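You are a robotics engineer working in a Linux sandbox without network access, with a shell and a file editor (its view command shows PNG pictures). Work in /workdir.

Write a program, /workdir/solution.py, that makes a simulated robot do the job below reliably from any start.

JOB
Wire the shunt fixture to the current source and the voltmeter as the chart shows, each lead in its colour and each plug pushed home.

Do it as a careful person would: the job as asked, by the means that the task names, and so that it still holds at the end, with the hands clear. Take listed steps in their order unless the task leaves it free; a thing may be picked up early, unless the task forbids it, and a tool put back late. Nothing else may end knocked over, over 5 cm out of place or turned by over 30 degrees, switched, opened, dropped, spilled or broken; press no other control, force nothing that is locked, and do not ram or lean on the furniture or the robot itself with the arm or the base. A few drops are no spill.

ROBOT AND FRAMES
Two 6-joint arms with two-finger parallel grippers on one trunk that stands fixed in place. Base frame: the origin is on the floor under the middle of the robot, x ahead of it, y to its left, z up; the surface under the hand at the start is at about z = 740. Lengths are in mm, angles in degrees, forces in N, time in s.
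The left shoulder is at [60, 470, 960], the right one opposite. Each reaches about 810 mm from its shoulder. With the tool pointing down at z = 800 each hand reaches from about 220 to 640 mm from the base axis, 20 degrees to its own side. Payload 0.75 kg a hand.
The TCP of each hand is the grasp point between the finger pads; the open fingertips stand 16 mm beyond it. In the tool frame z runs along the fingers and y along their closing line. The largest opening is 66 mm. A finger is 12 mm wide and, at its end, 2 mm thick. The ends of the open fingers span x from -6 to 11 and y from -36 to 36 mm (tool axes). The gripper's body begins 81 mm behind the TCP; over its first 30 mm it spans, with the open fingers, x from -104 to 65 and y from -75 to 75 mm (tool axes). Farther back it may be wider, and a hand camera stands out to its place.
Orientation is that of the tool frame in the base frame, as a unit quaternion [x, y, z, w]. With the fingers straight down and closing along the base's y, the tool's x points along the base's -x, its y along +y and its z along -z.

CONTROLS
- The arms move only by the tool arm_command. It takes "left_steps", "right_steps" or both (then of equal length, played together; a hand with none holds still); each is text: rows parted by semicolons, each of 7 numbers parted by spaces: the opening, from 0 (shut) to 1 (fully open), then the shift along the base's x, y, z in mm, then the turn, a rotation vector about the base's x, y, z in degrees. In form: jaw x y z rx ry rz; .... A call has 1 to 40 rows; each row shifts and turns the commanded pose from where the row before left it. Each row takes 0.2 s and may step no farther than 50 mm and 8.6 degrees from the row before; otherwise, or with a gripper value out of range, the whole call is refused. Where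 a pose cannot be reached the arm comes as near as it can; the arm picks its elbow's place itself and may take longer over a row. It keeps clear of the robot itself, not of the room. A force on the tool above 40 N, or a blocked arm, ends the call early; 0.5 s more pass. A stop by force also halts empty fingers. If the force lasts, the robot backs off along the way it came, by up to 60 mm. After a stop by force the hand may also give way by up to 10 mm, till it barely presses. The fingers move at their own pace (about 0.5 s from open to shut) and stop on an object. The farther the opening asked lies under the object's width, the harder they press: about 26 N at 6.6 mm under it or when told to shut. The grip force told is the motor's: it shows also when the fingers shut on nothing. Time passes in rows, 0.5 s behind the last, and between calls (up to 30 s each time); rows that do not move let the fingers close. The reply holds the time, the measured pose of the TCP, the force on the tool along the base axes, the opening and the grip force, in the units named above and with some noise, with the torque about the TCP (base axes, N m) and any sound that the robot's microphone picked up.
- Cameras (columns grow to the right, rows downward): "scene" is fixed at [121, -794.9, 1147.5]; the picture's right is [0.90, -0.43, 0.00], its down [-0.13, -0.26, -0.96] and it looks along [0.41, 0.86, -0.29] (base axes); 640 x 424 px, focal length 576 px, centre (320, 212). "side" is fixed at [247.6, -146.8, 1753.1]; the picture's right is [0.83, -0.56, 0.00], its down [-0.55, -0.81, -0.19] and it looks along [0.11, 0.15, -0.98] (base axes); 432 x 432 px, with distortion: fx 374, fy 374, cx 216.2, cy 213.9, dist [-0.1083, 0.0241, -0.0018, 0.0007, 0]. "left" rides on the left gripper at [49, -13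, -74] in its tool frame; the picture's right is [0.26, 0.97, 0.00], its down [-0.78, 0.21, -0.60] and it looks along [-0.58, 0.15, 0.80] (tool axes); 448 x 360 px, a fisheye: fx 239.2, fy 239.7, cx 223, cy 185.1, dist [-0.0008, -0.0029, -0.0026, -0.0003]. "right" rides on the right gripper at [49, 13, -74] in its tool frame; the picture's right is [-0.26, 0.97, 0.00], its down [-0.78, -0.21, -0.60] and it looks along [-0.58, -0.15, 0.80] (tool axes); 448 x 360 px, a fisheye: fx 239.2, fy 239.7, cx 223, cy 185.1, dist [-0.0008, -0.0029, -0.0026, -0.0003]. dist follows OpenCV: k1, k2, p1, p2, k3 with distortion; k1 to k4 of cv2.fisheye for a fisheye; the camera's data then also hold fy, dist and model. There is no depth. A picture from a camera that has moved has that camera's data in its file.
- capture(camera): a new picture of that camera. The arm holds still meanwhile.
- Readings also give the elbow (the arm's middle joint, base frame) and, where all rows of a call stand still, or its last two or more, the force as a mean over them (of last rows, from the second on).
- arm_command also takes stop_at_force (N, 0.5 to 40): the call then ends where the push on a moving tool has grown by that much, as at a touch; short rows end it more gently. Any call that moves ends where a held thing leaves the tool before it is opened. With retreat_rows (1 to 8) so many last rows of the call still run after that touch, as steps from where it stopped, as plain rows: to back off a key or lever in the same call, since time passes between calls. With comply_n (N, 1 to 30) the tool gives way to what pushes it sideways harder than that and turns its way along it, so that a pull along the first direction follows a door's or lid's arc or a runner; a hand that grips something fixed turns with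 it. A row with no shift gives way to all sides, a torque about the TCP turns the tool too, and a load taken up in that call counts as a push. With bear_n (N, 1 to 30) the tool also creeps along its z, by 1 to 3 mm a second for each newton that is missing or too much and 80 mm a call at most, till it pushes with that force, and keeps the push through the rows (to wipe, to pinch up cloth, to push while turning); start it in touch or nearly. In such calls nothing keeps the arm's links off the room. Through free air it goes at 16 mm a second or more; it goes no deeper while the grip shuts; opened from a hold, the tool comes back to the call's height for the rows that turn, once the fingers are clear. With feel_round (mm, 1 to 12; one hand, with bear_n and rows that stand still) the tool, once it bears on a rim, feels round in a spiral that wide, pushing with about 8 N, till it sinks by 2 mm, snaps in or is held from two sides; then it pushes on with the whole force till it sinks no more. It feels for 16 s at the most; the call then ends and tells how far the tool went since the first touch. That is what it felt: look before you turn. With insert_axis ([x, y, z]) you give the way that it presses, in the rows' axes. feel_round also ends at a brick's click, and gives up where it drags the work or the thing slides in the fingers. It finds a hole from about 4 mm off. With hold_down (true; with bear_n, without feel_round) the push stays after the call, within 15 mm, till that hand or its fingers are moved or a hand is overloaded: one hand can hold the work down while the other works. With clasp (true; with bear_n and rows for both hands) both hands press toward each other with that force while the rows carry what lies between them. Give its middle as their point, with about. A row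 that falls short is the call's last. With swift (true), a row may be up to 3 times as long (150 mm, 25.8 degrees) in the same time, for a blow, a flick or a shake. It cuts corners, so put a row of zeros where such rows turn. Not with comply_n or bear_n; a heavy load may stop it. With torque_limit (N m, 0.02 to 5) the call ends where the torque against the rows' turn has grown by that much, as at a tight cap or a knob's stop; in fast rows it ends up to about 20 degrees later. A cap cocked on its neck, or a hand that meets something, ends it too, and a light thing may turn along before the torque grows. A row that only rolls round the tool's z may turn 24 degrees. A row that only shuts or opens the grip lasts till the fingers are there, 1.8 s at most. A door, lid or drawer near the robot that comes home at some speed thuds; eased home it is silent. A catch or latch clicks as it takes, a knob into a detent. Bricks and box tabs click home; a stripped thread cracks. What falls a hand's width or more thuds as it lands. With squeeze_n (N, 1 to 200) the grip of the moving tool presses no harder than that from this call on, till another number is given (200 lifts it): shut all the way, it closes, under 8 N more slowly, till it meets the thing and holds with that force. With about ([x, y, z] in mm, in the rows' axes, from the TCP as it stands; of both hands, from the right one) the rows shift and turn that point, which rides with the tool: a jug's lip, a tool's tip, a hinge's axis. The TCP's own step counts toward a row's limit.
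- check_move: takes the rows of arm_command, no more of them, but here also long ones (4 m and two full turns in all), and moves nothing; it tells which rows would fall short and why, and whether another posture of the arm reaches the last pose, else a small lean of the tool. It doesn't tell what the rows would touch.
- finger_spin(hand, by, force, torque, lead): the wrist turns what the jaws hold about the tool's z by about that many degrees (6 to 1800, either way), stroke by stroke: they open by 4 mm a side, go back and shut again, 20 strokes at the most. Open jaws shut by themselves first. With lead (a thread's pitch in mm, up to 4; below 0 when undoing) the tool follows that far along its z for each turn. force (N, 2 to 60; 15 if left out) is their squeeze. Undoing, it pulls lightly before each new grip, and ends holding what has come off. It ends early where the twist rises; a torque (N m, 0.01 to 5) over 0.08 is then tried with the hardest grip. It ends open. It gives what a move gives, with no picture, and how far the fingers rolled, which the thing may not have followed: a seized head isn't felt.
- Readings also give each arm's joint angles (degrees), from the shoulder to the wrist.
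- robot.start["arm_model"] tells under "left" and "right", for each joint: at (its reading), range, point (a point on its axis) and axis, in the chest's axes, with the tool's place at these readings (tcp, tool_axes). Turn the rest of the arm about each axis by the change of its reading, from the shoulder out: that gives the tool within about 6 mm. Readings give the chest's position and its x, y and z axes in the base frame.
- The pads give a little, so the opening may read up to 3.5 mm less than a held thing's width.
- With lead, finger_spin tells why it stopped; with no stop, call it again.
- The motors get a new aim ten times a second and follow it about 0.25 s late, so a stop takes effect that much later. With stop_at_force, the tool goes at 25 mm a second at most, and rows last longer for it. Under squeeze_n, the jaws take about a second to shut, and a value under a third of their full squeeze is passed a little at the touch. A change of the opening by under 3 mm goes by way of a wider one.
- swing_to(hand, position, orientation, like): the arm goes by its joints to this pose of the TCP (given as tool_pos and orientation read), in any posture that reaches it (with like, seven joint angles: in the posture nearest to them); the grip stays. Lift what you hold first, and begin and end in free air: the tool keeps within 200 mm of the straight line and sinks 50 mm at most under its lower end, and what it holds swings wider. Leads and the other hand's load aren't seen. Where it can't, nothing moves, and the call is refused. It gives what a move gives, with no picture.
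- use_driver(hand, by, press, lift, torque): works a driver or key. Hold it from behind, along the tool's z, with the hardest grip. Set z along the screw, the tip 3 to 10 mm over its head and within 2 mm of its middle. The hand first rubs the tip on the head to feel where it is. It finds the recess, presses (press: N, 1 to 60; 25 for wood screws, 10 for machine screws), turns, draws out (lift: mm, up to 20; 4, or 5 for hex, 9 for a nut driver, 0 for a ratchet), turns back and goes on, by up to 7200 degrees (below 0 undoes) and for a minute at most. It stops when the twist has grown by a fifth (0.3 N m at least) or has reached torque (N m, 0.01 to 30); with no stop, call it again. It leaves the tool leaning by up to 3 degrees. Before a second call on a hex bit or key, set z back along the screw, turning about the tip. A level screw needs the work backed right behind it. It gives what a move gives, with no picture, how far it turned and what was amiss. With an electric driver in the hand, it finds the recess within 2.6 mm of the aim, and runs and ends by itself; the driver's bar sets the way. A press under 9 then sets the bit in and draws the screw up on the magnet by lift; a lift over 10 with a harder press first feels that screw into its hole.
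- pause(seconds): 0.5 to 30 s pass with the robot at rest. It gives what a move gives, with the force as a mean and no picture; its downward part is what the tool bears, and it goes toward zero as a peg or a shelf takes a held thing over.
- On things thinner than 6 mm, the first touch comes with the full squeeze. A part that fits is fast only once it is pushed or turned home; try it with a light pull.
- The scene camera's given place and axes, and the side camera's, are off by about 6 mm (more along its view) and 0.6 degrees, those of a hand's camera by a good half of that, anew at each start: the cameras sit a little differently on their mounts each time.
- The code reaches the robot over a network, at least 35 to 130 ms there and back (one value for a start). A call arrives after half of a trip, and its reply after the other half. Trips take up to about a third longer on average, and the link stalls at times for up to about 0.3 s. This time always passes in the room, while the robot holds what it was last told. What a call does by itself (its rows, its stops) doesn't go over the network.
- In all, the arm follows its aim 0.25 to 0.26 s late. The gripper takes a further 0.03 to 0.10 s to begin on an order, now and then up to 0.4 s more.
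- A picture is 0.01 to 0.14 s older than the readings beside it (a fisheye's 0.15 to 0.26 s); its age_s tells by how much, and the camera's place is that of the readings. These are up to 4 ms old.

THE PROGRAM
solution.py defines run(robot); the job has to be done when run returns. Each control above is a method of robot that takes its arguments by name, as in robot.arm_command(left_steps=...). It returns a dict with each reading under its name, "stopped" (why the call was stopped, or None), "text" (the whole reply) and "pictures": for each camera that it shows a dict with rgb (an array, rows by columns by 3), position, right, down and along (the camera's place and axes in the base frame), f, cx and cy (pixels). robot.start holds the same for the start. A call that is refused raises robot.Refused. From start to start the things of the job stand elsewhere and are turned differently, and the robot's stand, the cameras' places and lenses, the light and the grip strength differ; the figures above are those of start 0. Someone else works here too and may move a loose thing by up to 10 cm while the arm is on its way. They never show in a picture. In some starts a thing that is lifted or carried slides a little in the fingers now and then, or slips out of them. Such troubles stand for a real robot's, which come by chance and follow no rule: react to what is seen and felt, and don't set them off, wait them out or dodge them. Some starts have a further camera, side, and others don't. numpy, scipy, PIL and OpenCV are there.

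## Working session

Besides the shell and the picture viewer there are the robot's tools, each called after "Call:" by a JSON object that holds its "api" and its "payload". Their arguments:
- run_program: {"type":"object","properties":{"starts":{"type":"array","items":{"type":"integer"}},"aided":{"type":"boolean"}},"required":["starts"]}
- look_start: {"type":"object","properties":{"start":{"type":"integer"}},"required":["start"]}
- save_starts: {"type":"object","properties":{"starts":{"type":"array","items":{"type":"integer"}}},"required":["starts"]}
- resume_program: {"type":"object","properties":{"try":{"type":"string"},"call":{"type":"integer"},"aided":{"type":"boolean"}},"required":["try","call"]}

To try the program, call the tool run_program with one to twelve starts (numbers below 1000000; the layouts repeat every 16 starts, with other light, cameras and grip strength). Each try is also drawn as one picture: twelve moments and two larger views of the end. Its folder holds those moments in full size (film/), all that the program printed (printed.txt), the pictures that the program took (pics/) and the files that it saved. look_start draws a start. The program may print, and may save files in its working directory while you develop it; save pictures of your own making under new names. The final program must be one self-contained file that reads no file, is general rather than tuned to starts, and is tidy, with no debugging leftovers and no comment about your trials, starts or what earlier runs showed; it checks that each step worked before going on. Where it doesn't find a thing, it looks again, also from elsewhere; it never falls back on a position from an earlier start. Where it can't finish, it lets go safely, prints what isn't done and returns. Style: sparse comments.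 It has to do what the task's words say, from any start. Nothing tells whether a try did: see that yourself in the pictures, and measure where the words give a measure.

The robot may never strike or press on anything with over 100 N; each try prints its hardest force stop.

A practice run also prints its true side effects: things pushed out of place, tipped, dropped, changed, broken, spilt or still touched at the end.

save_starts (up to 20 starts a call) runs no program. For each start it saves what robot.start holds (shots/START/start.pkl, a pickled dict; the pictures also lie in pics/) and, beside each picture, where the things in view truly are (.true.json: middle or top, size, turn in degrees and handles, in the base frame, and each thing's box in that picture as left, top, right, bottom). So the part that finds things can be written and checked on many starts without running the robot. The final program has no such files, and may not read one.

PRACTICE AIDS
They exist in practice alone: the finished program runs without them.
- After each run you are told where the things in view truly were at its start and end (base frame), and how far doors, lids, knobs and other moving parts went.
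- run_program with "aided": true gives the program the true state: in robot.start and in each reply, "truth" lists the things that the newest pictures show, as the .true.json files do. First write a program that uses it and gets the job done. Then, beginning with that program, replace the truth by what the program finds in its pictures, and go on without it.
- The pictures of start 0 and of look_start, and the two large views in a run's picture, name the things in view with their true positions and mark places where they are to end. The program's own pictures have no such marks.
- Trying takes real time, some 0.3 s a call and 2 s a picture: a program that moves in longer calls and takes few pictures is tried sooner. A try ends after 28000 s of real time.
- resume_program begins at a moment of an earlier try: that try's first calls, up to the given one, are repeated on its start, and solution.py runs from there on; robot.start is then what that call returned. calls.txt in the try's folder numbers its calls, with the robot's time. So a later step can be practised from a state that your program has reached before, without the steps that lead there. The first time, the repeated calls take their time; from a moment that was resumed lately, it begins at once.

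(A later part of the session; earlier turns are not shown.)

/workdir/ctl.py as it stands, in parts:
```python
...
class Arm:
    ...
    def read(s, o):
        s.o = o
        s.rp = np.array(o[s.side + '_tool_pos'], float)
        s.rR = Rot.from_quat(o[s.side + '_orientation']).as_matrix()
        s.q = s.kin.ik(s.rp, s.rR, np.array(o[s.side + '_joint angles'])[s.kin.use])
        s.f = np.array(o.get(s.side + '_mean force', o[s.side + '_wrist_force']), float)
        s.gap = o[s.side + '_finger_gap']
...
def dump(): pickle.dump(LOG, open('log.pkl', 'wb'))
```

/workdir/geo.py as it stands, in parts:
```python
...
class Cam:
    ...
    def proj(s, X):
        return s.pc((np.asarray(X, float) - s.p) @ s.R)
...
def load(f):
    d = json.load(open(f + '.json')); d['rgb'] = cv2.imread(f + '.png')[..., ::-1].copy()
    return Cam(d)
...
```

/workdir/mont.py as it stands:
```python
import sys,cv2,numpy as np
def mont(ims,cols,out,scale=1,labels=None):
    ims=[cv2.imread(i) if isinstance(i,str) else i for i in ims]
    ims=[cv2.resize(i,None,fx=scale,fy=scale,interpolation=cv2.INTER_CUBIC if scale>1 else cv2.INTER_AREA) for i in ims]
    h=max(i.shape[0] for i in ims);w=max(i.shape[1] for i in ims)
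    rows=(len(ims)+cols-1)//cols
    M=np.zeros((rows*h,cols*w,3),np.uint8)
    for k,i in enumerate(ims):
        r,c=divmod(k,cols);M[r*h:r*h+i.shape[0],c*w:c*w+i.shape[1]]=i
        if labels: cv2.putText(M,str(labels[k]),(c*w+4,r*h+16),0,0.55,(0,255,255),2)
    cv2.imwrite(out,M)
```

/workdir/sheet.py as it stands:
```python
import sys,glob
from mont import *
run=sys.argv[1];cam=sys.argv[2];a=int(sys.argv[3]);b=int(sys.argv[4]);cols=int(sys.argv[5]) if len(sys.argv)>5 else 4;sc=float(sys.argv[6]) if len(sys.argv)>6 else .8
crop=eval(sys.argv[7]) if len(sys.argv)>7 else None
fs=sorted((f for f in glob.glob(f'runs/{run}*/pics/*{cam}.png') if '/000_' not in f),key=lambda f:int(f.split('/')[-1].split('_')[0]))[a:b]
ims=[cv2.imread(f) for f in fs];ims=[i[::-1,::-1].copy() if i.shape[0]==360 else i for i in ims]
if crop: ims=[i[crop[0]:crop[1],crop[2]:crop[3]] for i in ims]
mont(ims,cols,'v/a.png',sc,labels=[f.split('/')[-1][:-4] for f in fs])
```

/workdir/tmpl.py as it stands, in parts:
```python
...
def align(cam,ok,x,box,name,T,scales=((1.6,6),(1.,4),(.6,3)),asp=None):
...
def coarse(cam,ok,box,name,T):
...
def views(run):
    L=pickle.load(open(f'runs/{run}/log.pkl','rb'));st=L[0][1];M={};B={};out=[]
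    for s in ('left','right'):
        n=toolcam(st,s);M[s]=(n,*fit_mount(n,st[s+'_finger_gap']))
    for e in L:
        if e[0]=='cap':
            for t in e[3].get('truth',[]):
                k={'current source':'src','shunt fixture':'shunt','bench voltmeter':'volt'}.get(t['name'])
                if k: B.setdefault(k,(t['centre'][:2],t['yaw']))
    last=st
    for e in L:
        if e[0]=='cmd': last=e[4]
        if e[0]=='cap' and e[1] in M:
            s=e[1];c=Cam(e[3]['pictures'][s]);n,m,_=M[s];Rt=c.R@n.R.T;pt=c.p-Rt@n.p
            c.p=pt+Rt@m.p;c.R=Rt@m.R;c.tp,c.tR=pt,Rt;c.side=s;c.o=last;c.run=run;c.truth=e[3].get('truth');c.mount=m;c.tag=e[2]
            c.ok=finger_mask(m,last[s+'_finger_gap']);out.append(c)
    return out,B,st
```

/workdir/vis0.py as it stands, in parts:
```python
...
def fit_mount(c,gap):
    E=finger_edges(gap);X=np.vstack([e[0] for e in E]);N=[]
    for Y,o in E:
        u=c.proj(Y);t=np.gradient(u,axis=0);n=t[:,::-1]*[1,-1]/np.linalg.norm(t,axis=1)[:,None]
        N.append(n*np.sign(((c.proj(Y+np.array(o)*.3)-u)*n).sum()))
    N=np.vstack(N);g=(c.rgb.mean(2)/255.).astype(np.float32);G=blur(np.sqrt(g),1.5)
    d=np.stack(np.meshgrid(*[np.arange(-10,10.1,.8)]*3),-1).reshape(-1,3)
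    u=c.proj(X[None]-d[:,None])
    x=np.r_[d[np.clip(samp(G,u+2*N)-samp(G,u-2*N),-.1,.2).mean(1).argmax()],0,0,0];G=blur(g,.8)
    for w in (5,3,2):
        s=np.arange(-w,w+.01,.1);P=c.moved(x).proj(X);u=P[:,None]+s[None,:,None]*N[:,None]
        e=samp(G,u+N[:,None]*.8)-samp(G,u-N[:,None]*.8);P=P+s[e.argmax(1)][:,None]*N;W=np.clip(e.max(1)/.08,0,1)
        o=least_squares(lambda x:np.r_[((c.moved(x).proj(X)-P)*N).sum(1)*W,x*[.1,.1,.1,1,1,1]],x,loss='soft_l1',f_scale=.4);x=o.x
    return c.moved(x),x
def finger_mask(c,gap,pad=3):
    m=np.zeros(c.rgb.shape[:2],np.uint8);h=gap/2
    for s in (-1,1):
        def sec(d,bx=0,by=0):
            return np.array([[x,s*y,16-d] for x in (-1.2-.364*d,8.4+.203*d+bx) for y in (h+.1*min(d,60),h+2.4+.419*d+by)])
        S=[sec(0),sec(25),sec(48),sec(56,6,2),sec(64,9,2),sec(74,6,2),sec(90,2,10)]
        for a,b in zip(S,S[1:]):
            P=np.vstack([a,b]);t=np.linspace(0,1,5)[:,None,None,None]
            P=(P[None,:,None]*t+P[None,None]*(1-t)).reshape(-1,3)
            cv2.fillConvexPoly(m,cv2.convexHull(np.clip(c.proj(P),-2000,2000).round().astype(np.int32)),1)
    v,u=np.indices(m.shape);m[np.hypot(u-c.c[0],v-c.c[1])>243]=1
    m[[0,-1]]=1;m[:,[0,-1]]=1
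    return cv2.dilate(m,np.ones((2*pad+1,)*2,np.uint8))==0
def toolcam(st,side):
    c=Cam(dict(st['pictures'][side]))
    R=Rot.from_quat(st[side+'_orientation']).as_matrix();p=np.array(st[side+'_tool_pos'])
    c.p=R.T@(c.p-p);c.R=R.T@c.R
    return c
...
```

Call:
{"api": "run_program", "payload": {"starts": [1,2,4,6,9,12], "aided": true}}

```text
start 1: the program ran to its end; ended at 53 s after 48 calls; force stops 0; side effects: none; picture: runs/008_start1/film.png
truly, at the start (base frame, mm): red patch lead middle [313.0, -40.0, 745.0]; red banana plug middle [430.0, -49.0, 746.0], turned -107.0 degrees; red banana plug middle [418.0, -94.0, 746.0], turned -105.0 degrees; black patch lead middle [294.0, 112.0, 743.0]; black banana plug middle [379.0, 194.0, 746.0], turned -58.0 degrees; black banana plug middle [404.0, 154.0, 746.0], turned -58.0 degrees; yellow patch lead middle [230.0, -181.0, 743.0]; yellow banana plug middle [332.0, -123.0, 746.0], turned -72.0 degrees; yellow banana plug middle [347.0, -168.0, 746.0], turned -72.0 degrees; blue patch lead middle [292.0, 2.0, 743.0]; blue banana plug middle [399.0, 58.0, 746.0], turned -68.0 degrees; blue banana plug middle [394.0, 41.0, 746.0], turned -59.0 degrees; current source middle [548.0, 155.0, 787.0], turned -82.0 degrees; brass thumb nut middle [365.0, 287.0, 750.0], turned -90.0 degrees; brass thumb nut middle [420.0, 287.0, 750.0], turned -90.0 degrees; brass thumb nut middle [475.0, 287.0, 750.0], turned -90.0 degrees
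truly, at the end (base frame, mm): red patch lead middle [313.0, -40.0, 745.0]; red banana plug middle [430.0, -49.0, 746.0], turned -107.0 degrees; red banana plug middle [418.0, -94.0, 746.0], turned -105.0 degrees; black patch lead middle [294.0, 112.0, 743.0]; black banana plug middle [379.0, 194.0, 746.0], turned -58.0 degrees; black banana plug middle [404.0, 154.0, 746.0], turned -58.0 degrees; yellow patch lead middle [230.0, -181.0, 743.0]; yellow banana plug middle [332.0, -123.0, 746.0], turned -72.0 degrees; yellow banana plug middle [347.0, -168.0, 746.0], turned -72.0 degrees; blue patch lead middle [292.0, 2.0, 743.0]; blue banana plug middle [399.0, 58.0, 746.0], turned -68.0 degrees; blue banana plug middle [394.0, 41.0, 746.0], turned -59.0 degrees; bench voltmeter middle [553.0, -165.0, 787.0], turned -90.0 degrees; brass thumb nut middle [365.0, 287.0, 750.0], turned -90.0 degrees; steel pillar middle [380.0, 340.0, 752.0], turned -90.0 degrees; brass thumb nut middle [420.0, 287.0, 750.0], turned -90.0 degrees

start 2: the program ran to its end; ended at 53 s after 48 calls; force stops 0; side effects: none; picture: runs/008_start2/film.png
truly, at the start (base frame, mm): red patch lead middle [286.0, -66.0, 743.0]; red banana plug middle [403.0, -57.0, 746.0], turned -97.0 degrees; red banana plug middle [397.0, -104.0, 746.0], turned -97.0 degrees; black patch lead middle [318.0, 150.0, 743.0]; black banana plug middle [422.0, 210.0, 746.0], turned -67.0 degrees; black banana plug middle [432.0, 165.0, 746.0], turned -70.0 degrees; yellow patch lead middle [269.0, -153.0, 743.0]; yellow banana plug middle [385.0, -170.0, 746.0], turned -110.0 degrees; yellow banana plug middle [368.0, -215.0, 746.0], turned -110.0 degrees; blue patch lead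 middle [300.0, 63.0, 745.0]; blue banana plug middle [421.0, 71.0, 746.0], turned 97.0 degrees; blue banana plug middle [403.0, 43.0, 747.0], turned 70.0 degrees; bench voltmeter middle [543.0, -168.0, 787.0], turned -93.0 degrees; current source middle [553.0, 145.0, 787.0], turned -90.0 degrees; brass thumb nut middle [365.0, 287.0, 750.0], turned -90.0 degrees; brass thumb nut middle [420.0, 287.0, 750.0], turned -90.0 degrees
truly, at the end (base frame, mm): red patch lead middle [286.0, -66.0, 743.0]; red banana plug middle [403.0, -57.0, 746.0], turned -97.0 degrees; red banana plug middle [397.0, -104.0, 746.0], turned -97.0 degrees; black patch lead middle [318.0, 150.0, 743.0]; black banana plug middle [422.0, 210.0, 746.0], turned -67.0 degrees; black banana plug middle [432.0, 165.0, 746.0], turned -70.0 degrees; yellow patch lead middle [269.0, -153.0, 743.0]; yellow banana plug middle [385.0, -170.0, 746.0], turned -110.0 degrees; yellow banana plug middle [368.0, -215.0, 746.0], turned -110.0 degrees; blue patch lead middle [300.0, 63.0, 745.0]; blue banana plug middle [421.0, 71.0, 746.0], turned 97.0 degrees; blue banana plug middle [403.0, 43.0, 747.0], turned 70.0 degrees; bench voltmeter middle [543.0, -168.0, 787.0], turned -93.0 degrees; brass thumb nut middle [365.0, 287.0, 750.0], turned -90.0 degrees; steel pillar middle [380.0, 340.0, 752.0], turned -90.0 degrees; brass thumb nut middle [420.0, 287.0, 750.0], turned -90.0 degrees

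start 4: the program ran to its end; ended at 52 s after 48 calls; force stops 0; side effects: none; picture: runs/008_start4/film.png
truly, at the start (base frame, mm): red patch lead middle [332.0, -68.0, 744.0]; red banana plug middle [448.0, -90.0, 746.0], turned -115.0 degrees; red banana plug middle [430.0, -131.0, 746.0], turned -113.0 degrees; black patch lead middle [314.0, 103.0, 743.0]; black banana plug middle [429.0, 126.0, 746.0], turned -91.0 degrees; black banana plug middle [428.0, 78.0, 746.0], turned -91.0 degrees; yellow patch lead middle [287.0, -204.0, 743.0]; yellow banana plug middle [404.0, -214.0, 746.0], turned -107.0 degrees; yellow banana plug middle [391.0, -260.0, 746.0], turned -107.0 degrees; blue patch lead middle [281.0, -70.0, 743.0]; blue banana plug middle [369.0, 8.0, 747.0], turned -62.0 degrees; blue banana plug middle [397.0, -38.0, 746.0], turned -64.0 degrees; current source middle [540.0, 97.0, 787.0], turned -88.0 degrees; brass thumb nut middle [365.0, 237.0, 750.0], turned -90.0 degrees; brass thumb nut middle [420.0, 237.0, 750.0], turned -90.0 degrees; brass thumb nut middle [475.0, 237.0, 750.0], turned -90.0 degrees
truly, at the end (base frame, mm): red patch lead middle [332.0, -68.0, 744.0]; red banana plug middle [448.0, -90.0, 746.0], turned -115.0 degrees; red banana plug middle [430.0, -131.0, 746.0], turned -113.0 degrees; black patch lead middle [314.0, 103.0, 743.0]; black banana plug middle [429.0, 126.0, 746.0], turned -91.0 degrees; black banana plug middle [428.0, 78.0, 746.0], turned -91.0 degrees; yellow patch lead middle [287.0, -204.0, 743.0]; yellow banana plug middle [404.0, -214.0, 746.0], turned -107.0 degrees; yellow banana plug middle [391.0, -260.0, 746.0], turned -107.0 degrees; blue patch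 lead middle [281.0, -70.0, 743.0]; blue banana plug middle [369.0, 8.0, 747.0], turned -62.0 degrees; blue banana plug middle [397.0, -38.0, 746.0], turned -64.0 degrees; brass thumb nut middle [365.0, 237.0, 750.0], turned -90.0 degrees; steel pillar middle [380.0, 290.0, 752.0], turned -90.0 degrees; bench voltmeter middle [553.0, -215.0, 787.0], turned -90.0 degrees; red test board middle [310.0, 360.0, 748.0], turned -94.0 degrees

start 6: the program ran to its end; ended at 56 s after 48 calls; force stops 0; side effects: none; picture: runs/008_start6/film.png
truly, at the start (base frame, mm): red patch lead middle [261.0, -40.0, 743.0]; red banana plug middle [375.0, -11.0, 746.0], turned -88.0 degrees; red banana plug middle [377.0, -59.0, 746.0], turned -88.0 degrees; black patch lead middle [225.0, 128.0, 742.0]; black banana plug middle [341.0, 146.0, 746.0], turned -93.0 degrees; black banana plug middle [339.0, 99.0, 746.0], turned -93.0 degrees; yellow patch lead middle [291.0, -146.0, 743.0]; yellow banana plug middle [405.0, -175.0, 746.0], turned -116.0 degrees; yellow banana plug middle [384.0, -218.0, 746.0], turned -116.0 degrees; blue patch lead middle [313.0, 65.0, 743.0]; blue banana plug middle [429.0, 90.0, 746.0], turned -91.0 degrees; blue banana plug middle [428.0, 42.0, 746.0], turned -91.0 degrees; brass thumb nut middle [420.0, 287.0, 750.0], turned -90.0 degrees; brass thumb nut middle [365.0, 287.0, 750.0], turned -90.0 degrees; current source middle [553.0, 145.0, 787.0], turned -90.0 degrees; brass thumb nut middle [475.0, 287.0, 750.0], turned -90.0 degrees
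truly, at the end (base frame, mm): red patch lead middle [261.0, -40.0, 743.0]; red banana plug middle [375.0, -11.0, 746.0], turned -88.0 degrees; red banana plug middle [377.0, -59.0, 746.0], turned -88.0 degrees; black patch lead middle [225.0, 128.0, 742.0]; black banana plug middle [341.0, 146.0, 746.0], turned -93.0 degrees; black banana plug middle [339.0, 99.0, 746.0], turned -93.0 degrees; yellow patch lead middle [291.0, -146.0, 743.0]; yellow banana plug middle [405.0, -175.0, 746.0], turned -116.0 degrees; yellow banana plug middle [384.0, -218.0, 746.0], turned -116.0 degrees; blue patch lead middle [313.0, 65.0, 743.0]; blue banana plug middle [429.0, 90.0, 746.0], turned -91.0 degrees; blue banana plug middle [428.0, 42.0, 746.0], turned -91.0 degrees; brass thumb nut middle [365.0, 287.0, 750.0], turned -90.0 degrees; bench voltmeter middle [553.0, -165.0, 787.0], turned -90.0 degrees; steel pillar middle [380.0, 340.0, 752.0], turned -90.0 degrees; brass thumb nut middle [420.0, 287.0, 750.0], turned -90.0 degrees

start 9: the program ran to its end; ended at 51 s after 48 calls; force stops 0; side effects: none; picture: runs/008_start9/film.png
truly, at the start (base frame, mm): red patch lead middle [288.0, -112.0, 743.0]; red banana plug middle [396.0, -65.0, 746.0], turned -79.0 degrees; red banana plug middle [406.0, -113.0, 746.0], turned -79.0 degrees; black patch lead middle [250.0, 174.0, 743.0]; black banana plug middle [366.0, 155.0, 746.0], turned -111.0 degrees; black banana plug middle [349.0, 110.0, 746.0], turned -111.0 degrees; yellow patch lead middle [312.0, -228.0, 743.0]; yellow banana plug middle [418.0, -177.0, 746.0], turned -76.0 degrees; yellow banana plug middle [429.0, -224.0, 746.0], turned -76.0 degrees; blue patch lead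 middle [319.0, 63.0, 743.0]; blue banana plug middle [435.0, 86.0, 746.0], turned -91.0 degrees; blue banana plug middle [434.0, 38.0, 746.0], turned -91.0 degrees; bench voltmeter middle [553.0, -165.0, 787.0], turned -90.0 degrees; brass thumb nut middle [365.0, 287.0, 750.0], turned -90.0 degrees; brass thumb nut middle [420.0, 287.0, 750.0], turned -90.0 degrees; current source middle [553.0, 145.0, 787.0], turned -90.0 degrees
truly, at the end (base frame, mm): red patch lead middle [288.0, -112.0, 743.0]; red banana plug middle [396.0, -65.0, 746.0], turned -79.0 degrees; red banana plug middle [406.0, -113.0, 746.0], turned -79.0 degrees; black patch lead middle [250.0, 174.0, 743.0]; black banana plug middle [366.0, 155.0, 746.0], turned -111.0 degrees; black banana plug middle [349.0, 110.0, 746.0], turned -111.0 degrees; yellow patch lead middle [312.0, -228.0, 743.0]; yellow banana plug middle [418.0, -177.0, 746.0], turned -76.0 degrees; yellow banana plug middle [429.0, -224.0, 746.0], turned -76.0 degrees; blue patch lead middle [319.0, 63.0, 743.0]; blue banana plug middle [435.0, 86.0, 746.0], turned -91.0 degrees; blue banana plug middle [434.0, 38.0, 746.0], turned -91.0 degrees; brass thumb nut middle [365.0, 287.0, 750.0], turned -90.0 degrees; bench voltmeter middle [553.0, -165.0, 787.0], turned -90.0 degrees; steel pillar middle [380.0, 340.0, 752.0], turned -90.0 degrees; brass thumb nut middle [420.0, 287.0, 750.0], turned -90.0 degrees

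start 12: the program ran to its end; ended at 52 s after 48 calls; force stops 0; side effects: none; picture: runs/008_start12/film.png
truly, at the start (base frame, mm): red patch lead middle [292.0, -50.0, 743.0]; red banana plug middle [409.0, -48.0, 746.0], turned -101.0 degrees; red banana plug middle [400.0, -95.0, 746.0], turned -101.0 degrees; black patch lead middle [315.0, 126.0, 743.0]; black banana plug middle [408.0, 200.0, 746.0], turned -63.0 degrees; black banana plug middle [428.0, 156.0, 746.0], turned -64.0 degrees; yellow patch lead middle [249.0, -176.0, 743.0]; yellow banana plug middle [363.0, -147.0, 746.0], turned -88.0 degrees; yellow banana plug middle [365.0, -195.0, 746.0], turned -88.0 degrees; blue patch lead middle [314.0, 3.0, 746.0]; blue banana plug middle [416.0, 52.0, 746.0], turned 120.0 degrees; blue banana plug middle [425.0, 26.0, 747.0], turned 99.0 degrees; bench voltmeter middle [567.0, -169.0, 787.0], turned -89.0 degrees; shunt fixture middle [553.0, -10.0, 797.0], turned -90.0 degrees; current source middle [553.0, 145.0, 787.0], turned -90.0 degrees; brass thumb nut middle [365.0, 287.0, 750.0], turned -90.0 degrees
truly, at the end (base frame, mm): red patch lead middle [292.0, -50.0, 743.0]; red banana plug middle [409.0, -48.0, 746.0], turned -101.0 degrees; red banana plug middle [400.0, -95.0, 746.0], turned -101.0 degrees; black patch lead middle [315.0, 126.0, 743.0]; black banana plug middle [408.0, 200.0, 746.0], turned -63.0 degrees; black banana plug middle [428.0, 156.0, 746.0], turned -64.0 degrees; yellow patch lead middle [249.0, -176.0, 743.0]; yellow banana plug middle [363.0, -147.0, 746.0], turned -88.0 degrees; yellow banana plug middle [365.0, -195.0, 746.0], turned -88.0 degrees; blue patch lead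 middle [314.0, 3.0, 746.0]; blue banana plug middle [416.0, 52.0, 746.0], turned 120.0 degrees; blue banana plug middle [425.0, 26.0, 747.0], turned 99.0 degrees; brass thumb nut middle [365.0, 287.0, 750.0], turned -90.0 degrees; bench voltmeter middle [567.0, -169.0, 787.0], turned -89.0 degrees; steel pillar middle [380.0, 340.0, 752.0], turned -90.0 degrees; brass thumb nut middle [420.0, 287.0, 750.0], turned -90.0 degrees
```

```bash
cd /workdir; python3 sheet.py 008_start2 left 0 12 4 .85; cp v/a.png v/b.png; cat > t9.py <<'E'
from tmpl import *
ims=[]
for k in (1,9,12):
    vs,B,st=views(f'008_start{k}')
    for c in vs:
        if c.tag=='f11':
            im=((c.rgb[...,::-1]/255.)**.5*255).astype(np.uint8);cs=cv2.findContours(c.ok.astype(np.uint8),cv2.RETR_LIST,cv2.CHAIN_APPROX_NONE)[0];cv2.drawContours(im,cs,-1,(0,255,0));ims.append(im[::-1,::-1]);print(c.mount.p,c.o[c.side+'_finger_gap'])
mont(ims,2,'v/a.png',1.4)
E
python3 t9.py
```

```text
[ 49.39  -8.96 -71.73] 11.1
[ 48.13  11.45 -72.69] 11.1
[ 51.16  -9.4  -82.55] 10.8
[ 49.04  14.59 -76.07] 11.1
[ 49.47 -10.5  -72.77] 11.0
[ 45.6   16.17 -73.7 ] 11.1
```

View /workdir/v/b.png

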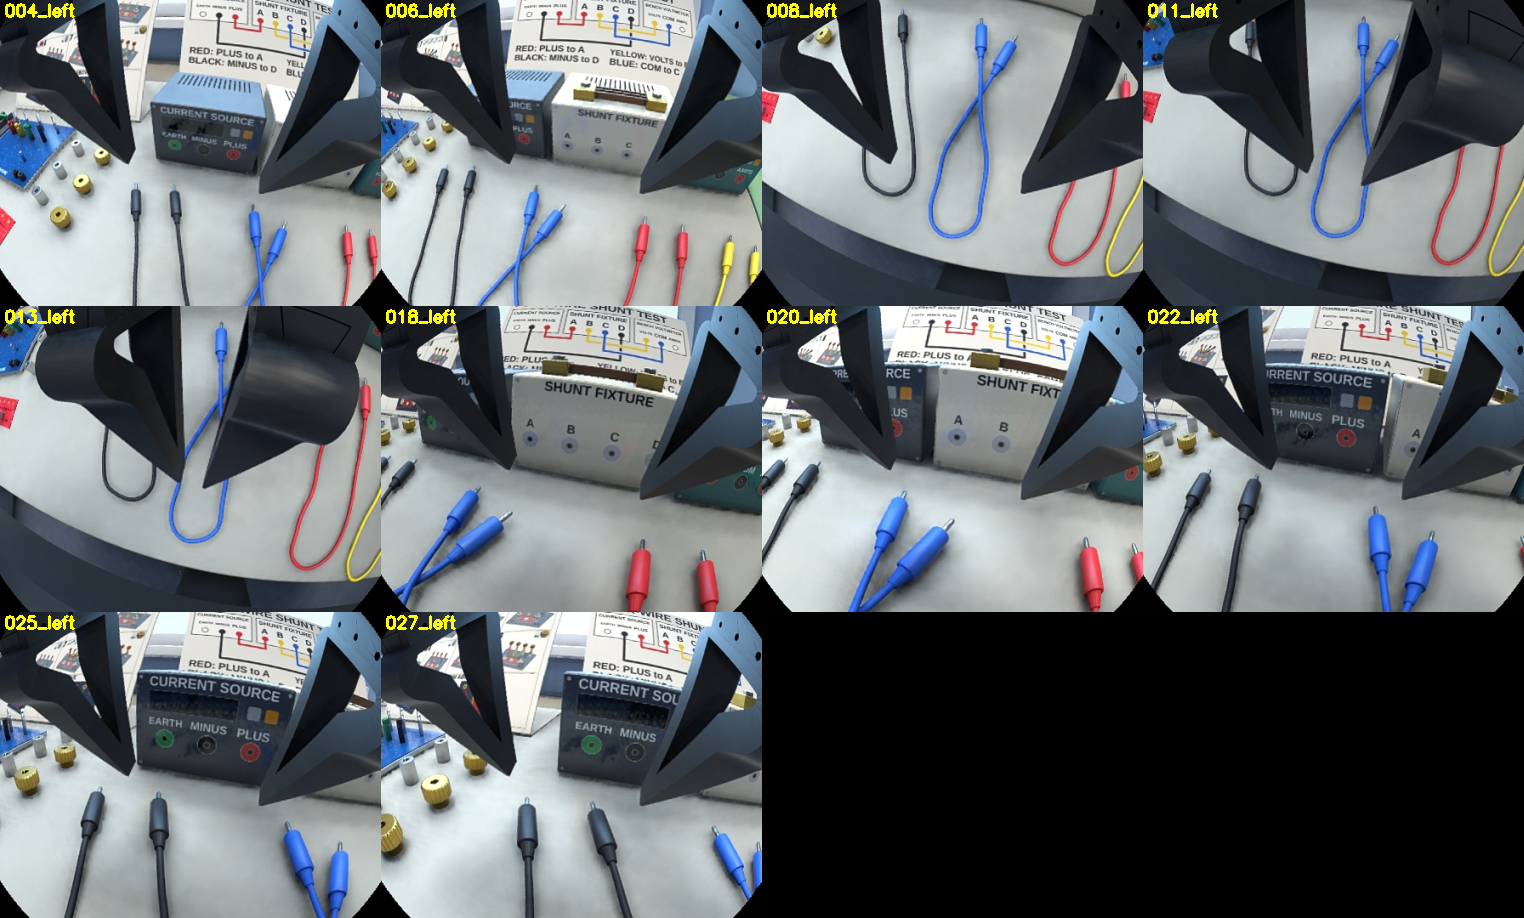

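View /workdir/v/a.png

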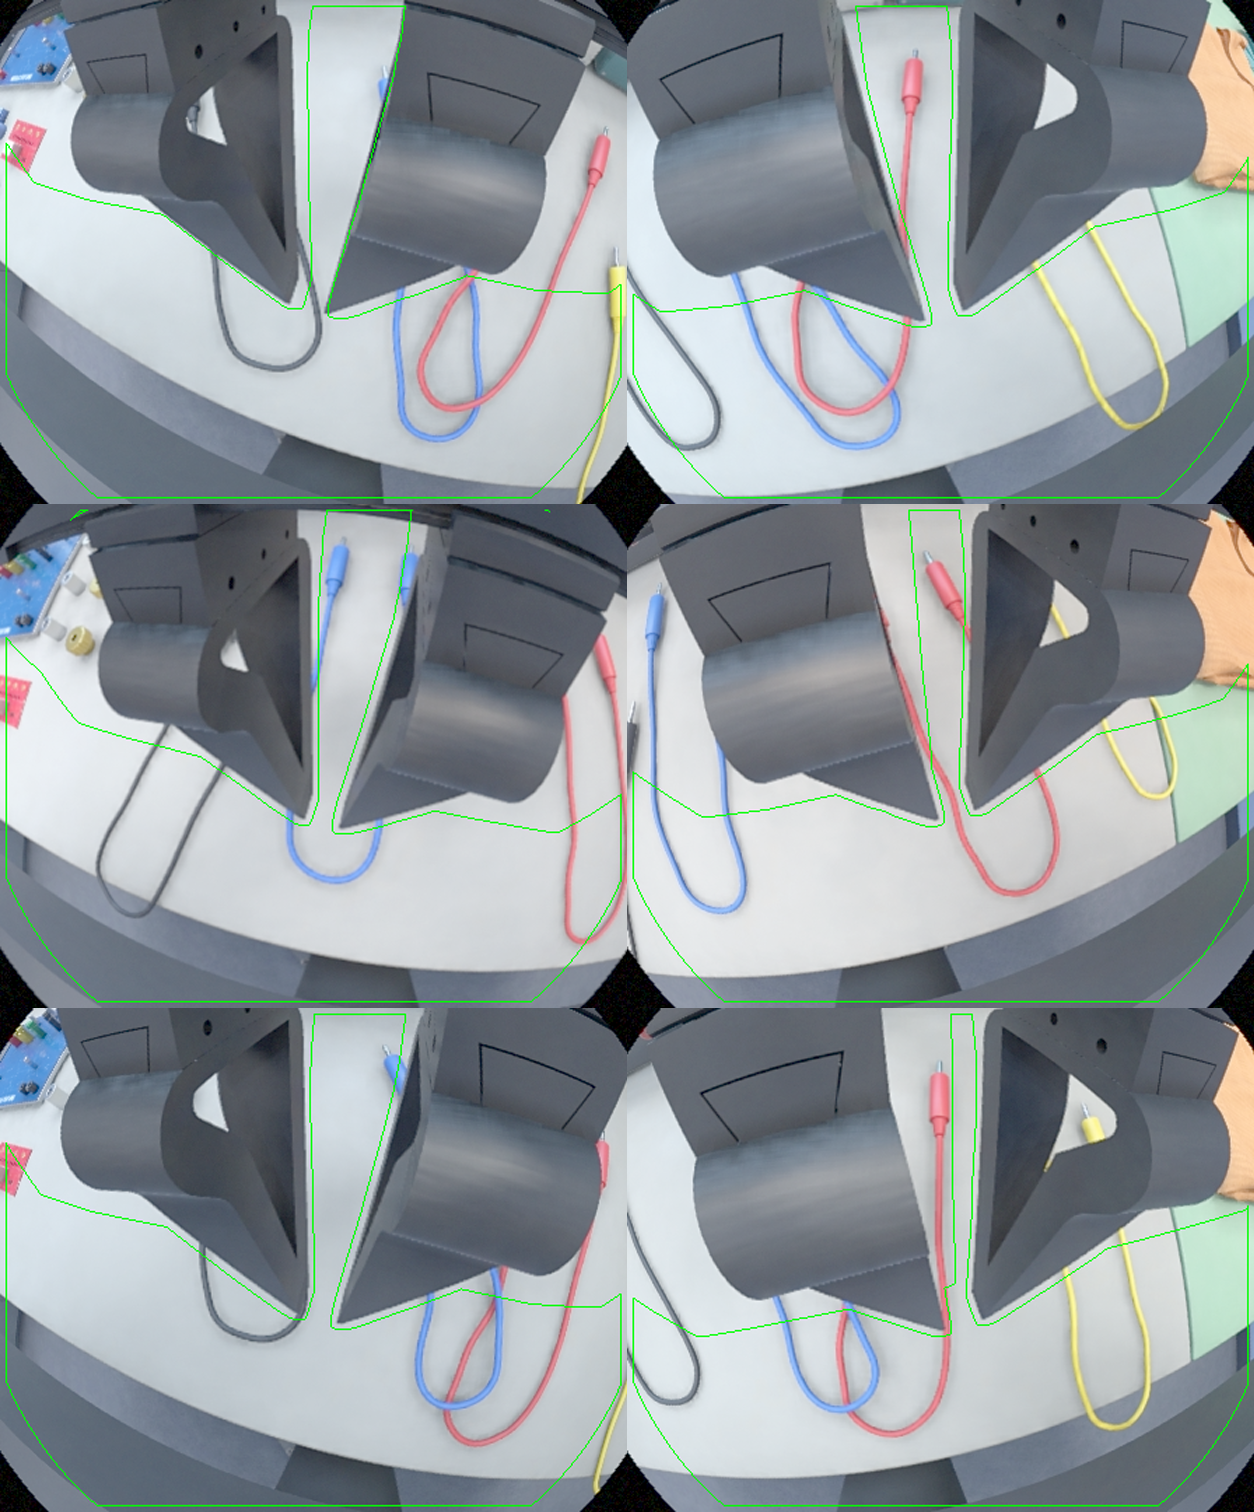

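```bash
cd /workdir; cat > t10.py <<'E'
from tmpl import *
import time
V=[]
for k in (1,2,4,6,9,12):
    vs,B,st=views(f'008_start{k}')
    for c in vs:
        if c.tag in('f11','f26','f66'):
            g=c.rgb.astype(float);gr=g.mean(2);thr=.62*np.percentile(gr[60:180],80);sat=g.max(2)-g.min(2)
            free=gr>thr;v,u=np.indices(gr.shape);reg=(np.hypot(u-c.mount.c[0],v-c.mount.c[1])<235)&(v>110)
            dark=(gr<thr)&(sat<45)&reg;dark=cv2.morphologyEx(dark.astype(np.uint8),cv2.MORPH_OPEN,np.ones((5,5)))>0
            W=np.where(free&reg,1.,0)-2.*dark;W[:,180:270]*=3
            V.append((c.mount,c.o[c.side+'_finger_gap'],W.astype(np.float32),c.rgb))
pickle.dump(V,open('sil.pkl','wb'))
S=np.array([[0,-1.2,8.4,0,0,2.4,2.4],[25,-10.3,13.5,2.5,2.5,12.9,12.9],[44,-17.2,17.3,4.4,4.4,21,21],[48,-19,22,4.8,4.8,24,30],[54,-21,27,5.4,5.4,24,32],[62,-23,28,6,6,24,32],[70,-23,22,6,6,24,32],[90,-20,22,6,6,24,32]],float)
t=np.linspace(0,1,4)[:,None,None]
def mask(m,gap,S):
    im=np.zeros((360,448),np.uint8);h=gap/2
    for s in (-1,1):
        C=np.stack([np.stack([S[:,i],s*(h+S[:,j]),16-S[:,0]],-1) for i,j in ((1,3),(2,4),(2,6),(1,5))],1)
        C=np.concatenate([C,(C+np.roll(C,1,1))/2],1);U=np.clip(m.proj(C),-2000,2000)
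        for a,b in zip(U,U[1:]): cv2.fillConvexPoly(im,cv2.convexHull((np.vstack([a,b])*16).round().astype(np.int32)),1,8,4)
    return im
def cost(S): return sum(float((mask(m,g,S)*W).sum()) for m,g,W,_ in V)/len(V)
if __name__=='__main__':
    best=cost(S);print(best);t0=time.time()
    for step in (3,1.5,1.5,.7,.7,.3):
        for i in range(len(S)):
            for j in range(7):
                if i==0 and j==0: continue
                for d in (step,-step):
                    ok=False
                    while True:
                        Q=S.copy();Q[i,j]+=d;c=cost(Q)
                        if c<best-2 and (np.diff(Q[:,0])>0).all(): best,S,ok=c,Q,True
                        else: break
                    if ok: break
        print(step,best,time.time()-t0,flush=True)
    print(S.round(1).tolist())
    ims=[]
    for m,g,W,rgb in V[2::3][6:]+V[1::3][:3]+V[::3][3:6]:
        im=((rgb[...,::-1]/255.)**.5*255).astype(np.uint8);cv2.drawContours(im,cv2.findContours(mask(m,g,S),cv2.RETR_LIST,cv2.CHAIN_APPROX_NONE)[0],-1,(0,255,0));ims.append(im[::-1,::-1][:260])
    mont(ims,3,'v/a.png',1.1)
E
python3 t10.py
```

```text
-105526.02777777778
3 -109031.72222222222 4.26587176322937
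1.5 -109523.0 7.956247329711914
1.5 -109673.80555555556 11.485671520233154
0.7 -109881.55555555556 15.230375289916992
0.7 -109996.61111111111 20.464796781539917
0.3 -110085.22222222222 24.35862112045288
[[0.0, -0.9, 8.4, 0.0, 0.3, 2.4, 1.7], [25.3, -10.3, 13.5, 2.5, 2.5, 12.9, 12.9], [44.0, -16.8, 17.3, 4.4, 5.9, 21.0, 21.0], [50.5, -18.7, 16.0, 4.8, 7.8, 24.0, 29.2], [58.2, -21.0, 24.0, 5.4, 6.1, 24.0, 30.5], [69.0, -23.7, 26.0, 6.3, 12.0, 24.0, 28.5], [75.7, -22.3, 17.5, 6.0, 12.7, 24.0, 29.1], [110.7, -47.0, 18.2, -27.2, 6.0, 24.0, 32.0]]
```

View /workdir/v/a.png

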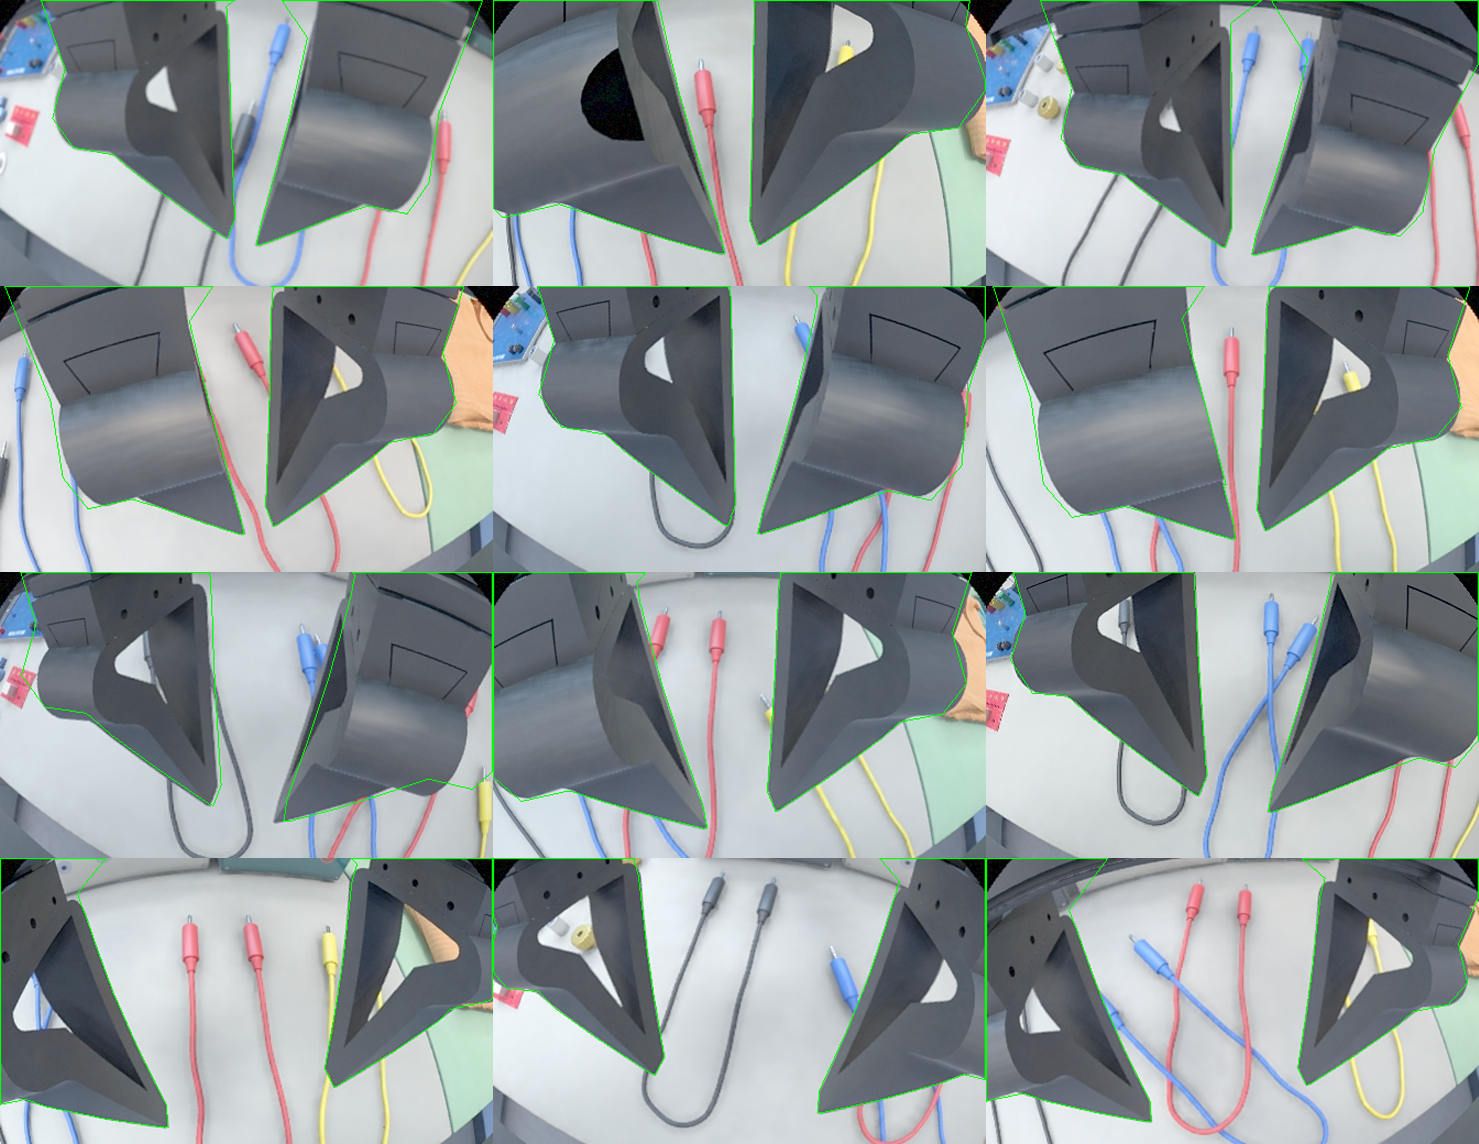

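```bash
cd /workdir; cat > t11.py <<'E'
from tmpl import *
for k in (1,2,4,6,9,12):
    vs,B,st=views(f'008_start{k}')
    for s in ('left','right'):
        n=toolcam(st,s);m,x=fit_mount(n,st[s+'_finger_gap']);tip=np.array([-28,0,24.]);print(k,s,'start',x,m.proj(tip))
        for c in vs:
            if c.side==s and c.tag[0]=='f':
                n.rgb=c.rgb;m,x=fit_mount(n,c.o[s+'_finger_gap']);print('           ',c.tag,x,m.proj(tip))
E
python3 t11.py
```

```text
1 left start [0.1  4.8  1.92 0.56 0.09 1.03] [205.5  195.94]
            f66 [ 2.07 -0.62 -4.67 -0.02  0.02 -0.52] [209.58 191.91]
            f26 [ 2.43 -0.43 -5.74  0.12  0.11 -0.45] [209.68 191.63]
            f11 [ 2.55  0.2  -6.54  0.32  0.36 -0.03] [210.1  191.95]
1 right start [ 0.34 -0.88  2.87  0.1  -0.56 -0.04] [239.72 190.38]
            f66 [ 0.4  -0.91  3.02  0.08 -0.63 -0.05] [239.66 190.37]
            f26 [-0.38 -0.83  3.85  0.18 -0.32  0.06] [240.11 191.4 ]
            f11 [ 0.19 -0.95  2.1   0.03 -0.16 -0.04] [239.81 190.92]
2 left start [ 2.15  1.7   4.12 -0.41  0.15  0.46] [205.36 202.64]
            f66 [ 2.16  1.75  4.28 -0.4   0.12  0.48] [205.33 202.75]
            f26 [ 2.57  1.56  2.93 -0.37  0.29  0.41] [205.42 202.39]
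            f11 [1.92 4.04 4.83 0.1  0.4  1.88] [206.18 204.17]
2 right start [-1.27  0.59  0.38 -0.3  -0.09 -0.49] [234.56 188.37]
            f66 [-1.32  0.74  0.43 -0.24 -0.07 -0.44] [234.59 188.42]
            f26 [-1.75  0.79  0.8  -0.25  0.12 -0.34] [234.71 189.  ]
            f11 [-1.27  0.58 -0.36 -0.35  0.16 -0.46] [234.63 188.55]
4 left start [ 4.11 -3.04 -0.21 -0.33  0.17  0.32] [211.19 197.69]
            f66 [ 4.16 -3.2   0.02 -0.44  0.06  0.27] [211.03 197.56]
            f26 [ 3.72 -2.98  0.35 -0.39  0.29  0.3 ] [210.86 198.22]
            f11 [ 6.42 -0.56 -4.4   0.11  0.3   2.36] [212.77 196.42]
4 right start [ 3.37 -2.34 -6.54 -0.   -0.22 -0.22] [240.48 187.47]
            f66 [ 3.18 -2.24 -6.54  0.03 -0.1  -0.2 ] [240.53 187.72]
            f26 [ 3.12 -2.   -6.68  0.14  0.   -0.09] [240.76 187.86]
            f11 [ 2.7  -2.46 -6.08 -0.04  0.12 -0.14] [240.87 188.42]
6 left start [ 2.11 -1.22 -3.84 -0.22 -0.04  0.25] [209.68 192.63]
            f66 [ 2.   -1.2  -3.78 -0.22  0.05  0.26] [209.65 192.89]
            f26 [ 1.31 -0.93 -3.02 -0.18  0.28  0.28] [209.4  193.69]
            f11 [ 1.69 -1.01 -4.22 -0.22  0.42  0.32] [209.33 193.43]
6 right start [-5.86 -2.43 11.91 -0.07 -0.19  0.12] [241.58 195.04]
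            f66 [-5.84 -2.5  11.92 -0.09 -0.2   0.09] [241.55 195.04]
            f26 [-5.83 -2.31 11.34 -0.08 -0.02  0.21] [241.61 195.06]
            f11 [-5.27 -2.13  9.36 -0.17  0.17  0.29] [241.32 194.27]
9 left start [ 1.57  3.26 -8.96 -0.06  0.01 -0.3 ] [201.68 184.16]
            f66 [ 1.58  3.29 -8.88 -0.07 -0.   -0.29] [201.62 184.18]
            f26 [ 1.55  2.98 -9.37 -0.2   0.15 -0.42] [201.35 184.2 ]
            f11 [-0.19  4.17 -5.14 -0.    0.21  0.03] [201.07 186.47]
9 right start [ 0.24  2.3  -1.04 -0.68  0.21  0.15] [231.71 191.84]
            f66 [ 0.16  2.56 -0.97 -0.57  0.24  0.24] [231.78 191.94]
            f26 [ 0.8   2.62 -2.83 -0.68  0.34  0.19] [231.45 191.27]
            f11 [ 0.8   3.03 -3.6  -0.59  0.55  0.37] [231.59 191.3 ]
12 left start [-0.07  1.46  0.71 -0.42 -0.1  -0.05] [202.71 193.34]
            f66 [ 0.01  1.52  0.8  -0.41 -0.16 -0.03] [202.72 193.3 ]
            f26 [ 0.25  1.18 -0.62 -0.48  0.11 -0.18] [202.57 193.09]
            f11 [ 0.25  3.12 -0.07 -0.01  0.12  0.98] [203.38 193.78]
12 right start [-3.43  3.88  1.36 -0.28  0.09 -0.1 ] [228.25 190.21]
            f66 [-3.42  3.8   1.31 -0.32  0.1  -0.12] [228.21 190.23]
            f26 [-3.85  3.72  1.85 -0.33  0.27 -0.08] [228.4  190.87]
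            f11 [ -0.56  12.35 -13.22   1.08   0.8    3.51] [228.52 183.  ]
```

```bash
cd /workdir; python3 - <<'E'
s=open('vis0.py').read()
a=s.index('def finger_mask');b=s.index('def toolcam')
s=s[:a]+'''FINGER=np.array([[0,-1.2,8.4,0,0,2.4],[25,-10.3,13.5,2.5,2.5,12.9],[44,-17,17.3,4.4,5.9,21],[50.5,-18.7,16.5,4.8,7.3,30],[58,-21,24,5.4,6.1,31],[69,-23.7,26,6.3,11,29],[76,-22.3,18,6,12,30],[110,-47,18,-27,6,33]])
def finger_mask(c,gap,pad=2):
    m=np.zeros(c.rgb.shape[:2],np.uint8);S=FINGER
    for s in (-1,1):
        C=np.stack([np.stack([S[:,i],s*(gap/2+S[:,j]),16-S[:,0]],-1) for i,j in ((1,3),(2,4),(2,5),(1,5))],1)
        U=np.clip(c.proj(np.concatenate([C,(C+np.roll(C,1,1))/2],1)),-2000,2000)
        for a,b in zip(U,U[1:]): cv2.fillConvexPoly(m,cv2.convexHull(np.vstack([a,b]).round().astype(np.int32)),1)
    v,u=np.indices(m.shape);m[np.hypot(u-c.c[0],v-c.c[1])>243]=1
    m[[0,-1]]=1;m[:,[0,-1]]=1
    return cv2.dilate(m,np.ones((2*pad+1,)*2,np.uint8))==0
'''+s[b:]
s=s.replace("d=np.stack(np.meshgrid(*[np.arange(-10,10.1,.8)]*3),-1).reshape(-1,3)","d=np.stack(np.meshgrid(*[np.arange(-9,9.1,.7)]*2,np.arange(-20,20.1,1.5)),-1).reshape(-1,3)@c.R.T")
open('vis0.py','w').write(s)
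s=open('tmpl.py').read()
s=s.replace("        n=toolcam(st,s);M[s]","        n=toolcam(st,s)\n        for e in L:\n            if e[:3]==('cap',s,'f66'): n.rgb=e[3]['pictures'][s]['rgb']\n        M[s]")
open('tmpl.py','w').write(s)
E
cat > t12.py <<'E'
from tmpl import *
import time,glob,json
T=pickle.load(open('vs2.pkl','rb'))[1];VS=[]
NM={'current source':'src','shunt fixture':'shunt','bench voltmeter':'volt'}
for k in (1,2,4,6,9,12):
    vs,B,st=views(f'008_start{k}')
    for c in vs:
        if c.tag!='panel': continue
        for name,box in B.items():
            if abs(box[0][1]-c.p[1])>95: continue
            s,x=coarse(c,c.ok,box,name,T[name]);r=align(c,c.ok,x,box,name,T[name])
            if r is None: continue
            print(k,c.side,name,round(s,2),r[0],round(r[1],2),round(r[2],2))
            if r[1]>.6: VS.append((c,name,box,r[0]))
pickle.dump(VS,open('vs3.pkl','wb'))
E
python3 t12.py > t12.txt; wc -l t12.txt; head -36 t12.txt
```

```text
64 t12.txt
1 left shunt 0.81 [-7.72 -3.31  0.64 -3.32  0.27  1.58] 0.99 0.68
1 left shunt 0.8 [-8.03 -3.03  0.91 -3.25  0.38  1.83] 0.99 0.48
1 left src 0.67 [-8.23 -4.62  0.21 -3.02  0.27  2.01] 0.96 0.47
1 left shunt 0.54 [-8.17 -1.24  1.32 -3.18  0.49  1.93] 0.98 0.19
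1 left src 0.63 [-8.83 -4.28 -0.16 -2.99  0.03  2.22] 0.97 0.64
1 left src 0.59 [-9.88 -3.49 -1.04 -2.97 -0.26  2.21] 0.98 0.44
1 right shunt 0.8 [-5.53  8.73  0.83 -0.81 -2.51  0.44] 0.99 0.67
1 right shunt 0.76 [-5.84  8.79  0.18 -0.89 -2.5   0.47] 0.99 0.53
1 right volt 0.6 [-5.57  8.04 -0.37 -0.6  -2.35  1.65] 0.98 0.41
1 right volt 0.67 [-4.76  7.54 -0.27 -0.63 -1.93  1.73] 0.98 0.65
1 right volt 0.66 [-4.11  7.56  0.48 -0.66 -1.55  1.6 ] 0.98 0.51
2 left shunt 0.76 [-1.23  4.06  0.86  1.37  0.47 -1.19] 0.99 0.67
2 left shunt 0.76 [-0.76  4.36  0.36  1.4   0.41 -0.98] 0.99 0.45
2 left src 0.65 [-0.22  1.26 -0.35  1.72  0.24 -0.87] 0.94 0.46
2 left src 0.6 [ 0.01  0.74 -0.68  1.76  0.2  -0.36] 0.95 0.64
2 left src 0.59 [-0.87  1.48 -2.4   1.78 -0.46 -0.21] 0.97 0.4
2 right shunt 0.76 [-13.64  18.96   0.19   0.32  -5.44   2.37] 0.99 0.64
2 right shunt 0.78 [-13.93  19.26  -0.82   0.22  -5.1    2.72] 0.99 0.61
2 right volt 0.5 [-13.38  19.15  -0.91   0.55  -4.41   4.17] 0.97 0.31
2 right volt 0.66 [-12.65  18.36  -0.8    0.42  -3.82   4.36] 0.97 0.52
2 right volt 0.59 [-12.22  17.94  -0.37   0.39  -3.19   4.44] 0.98 0.61
4 left shunt 0.78 [-12.02  -4.38   2.78  -2.36  -0.39  -1.21] 0.99 0.47
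4 left src 0.65 [-12.38  -6.83   2.36  -2.2   -0.27  -1.73] 0.96 0.3
4 left shunt 0.65 [-12.32  -3.23   2.83  -2.36  -0.31  -1.43] 0.98 0.29
4 left src 0.58 [-12.43  -8.07   1.61  -2.08  -0.46  -0.8 ] 0.97 0.63
4 left src 0.48 [-13.5   -7.36   0.48  -2.08  -0.72  -0.72] 0.98 0.41
4 left src 0.42 [-14.73  -7.21  -1.42  -2.16  -1.24  -0.39] 0.98 0.23
4 right shunt 0.74 [-17.42  16.32   2.4    4.88  -2.27  -1.5 ] 0.98 0.45
4 right shunt 0.76 [-16.34  16.61   3.42   4.83  -1.52  -1.57] 0.98 0.68
4 right shunt 0.71 [-16.74  16.6    2.63   4.58  -1.33  -1.87] 0.99 0.46
4 right shunt 0.65 [-17.51  15.08   1.34   4.58  -1.38  -1.54] 0.99 0.28
4 right volt 0.49 [-16.46  15.97   1.26   5.02  -1.33  -0.86] 0.98 0.37
4 right volt 0.54 [-16.31  15.92   1.09   4.95  -1.05  -0.96] 0.98 0.59
6 left shunt 0.76 [4.32 6.02 1.99 0.07 1.96 3.01] 0.97 0.6
6 left shunt 0.7 [4.32 6.43 1.57 0.15 1.73 3.44] 0.98 0.38
6 left src 0.67 [5.03 3.1  0.38 0.36 1.31 3.85] 0.95 0.55
```

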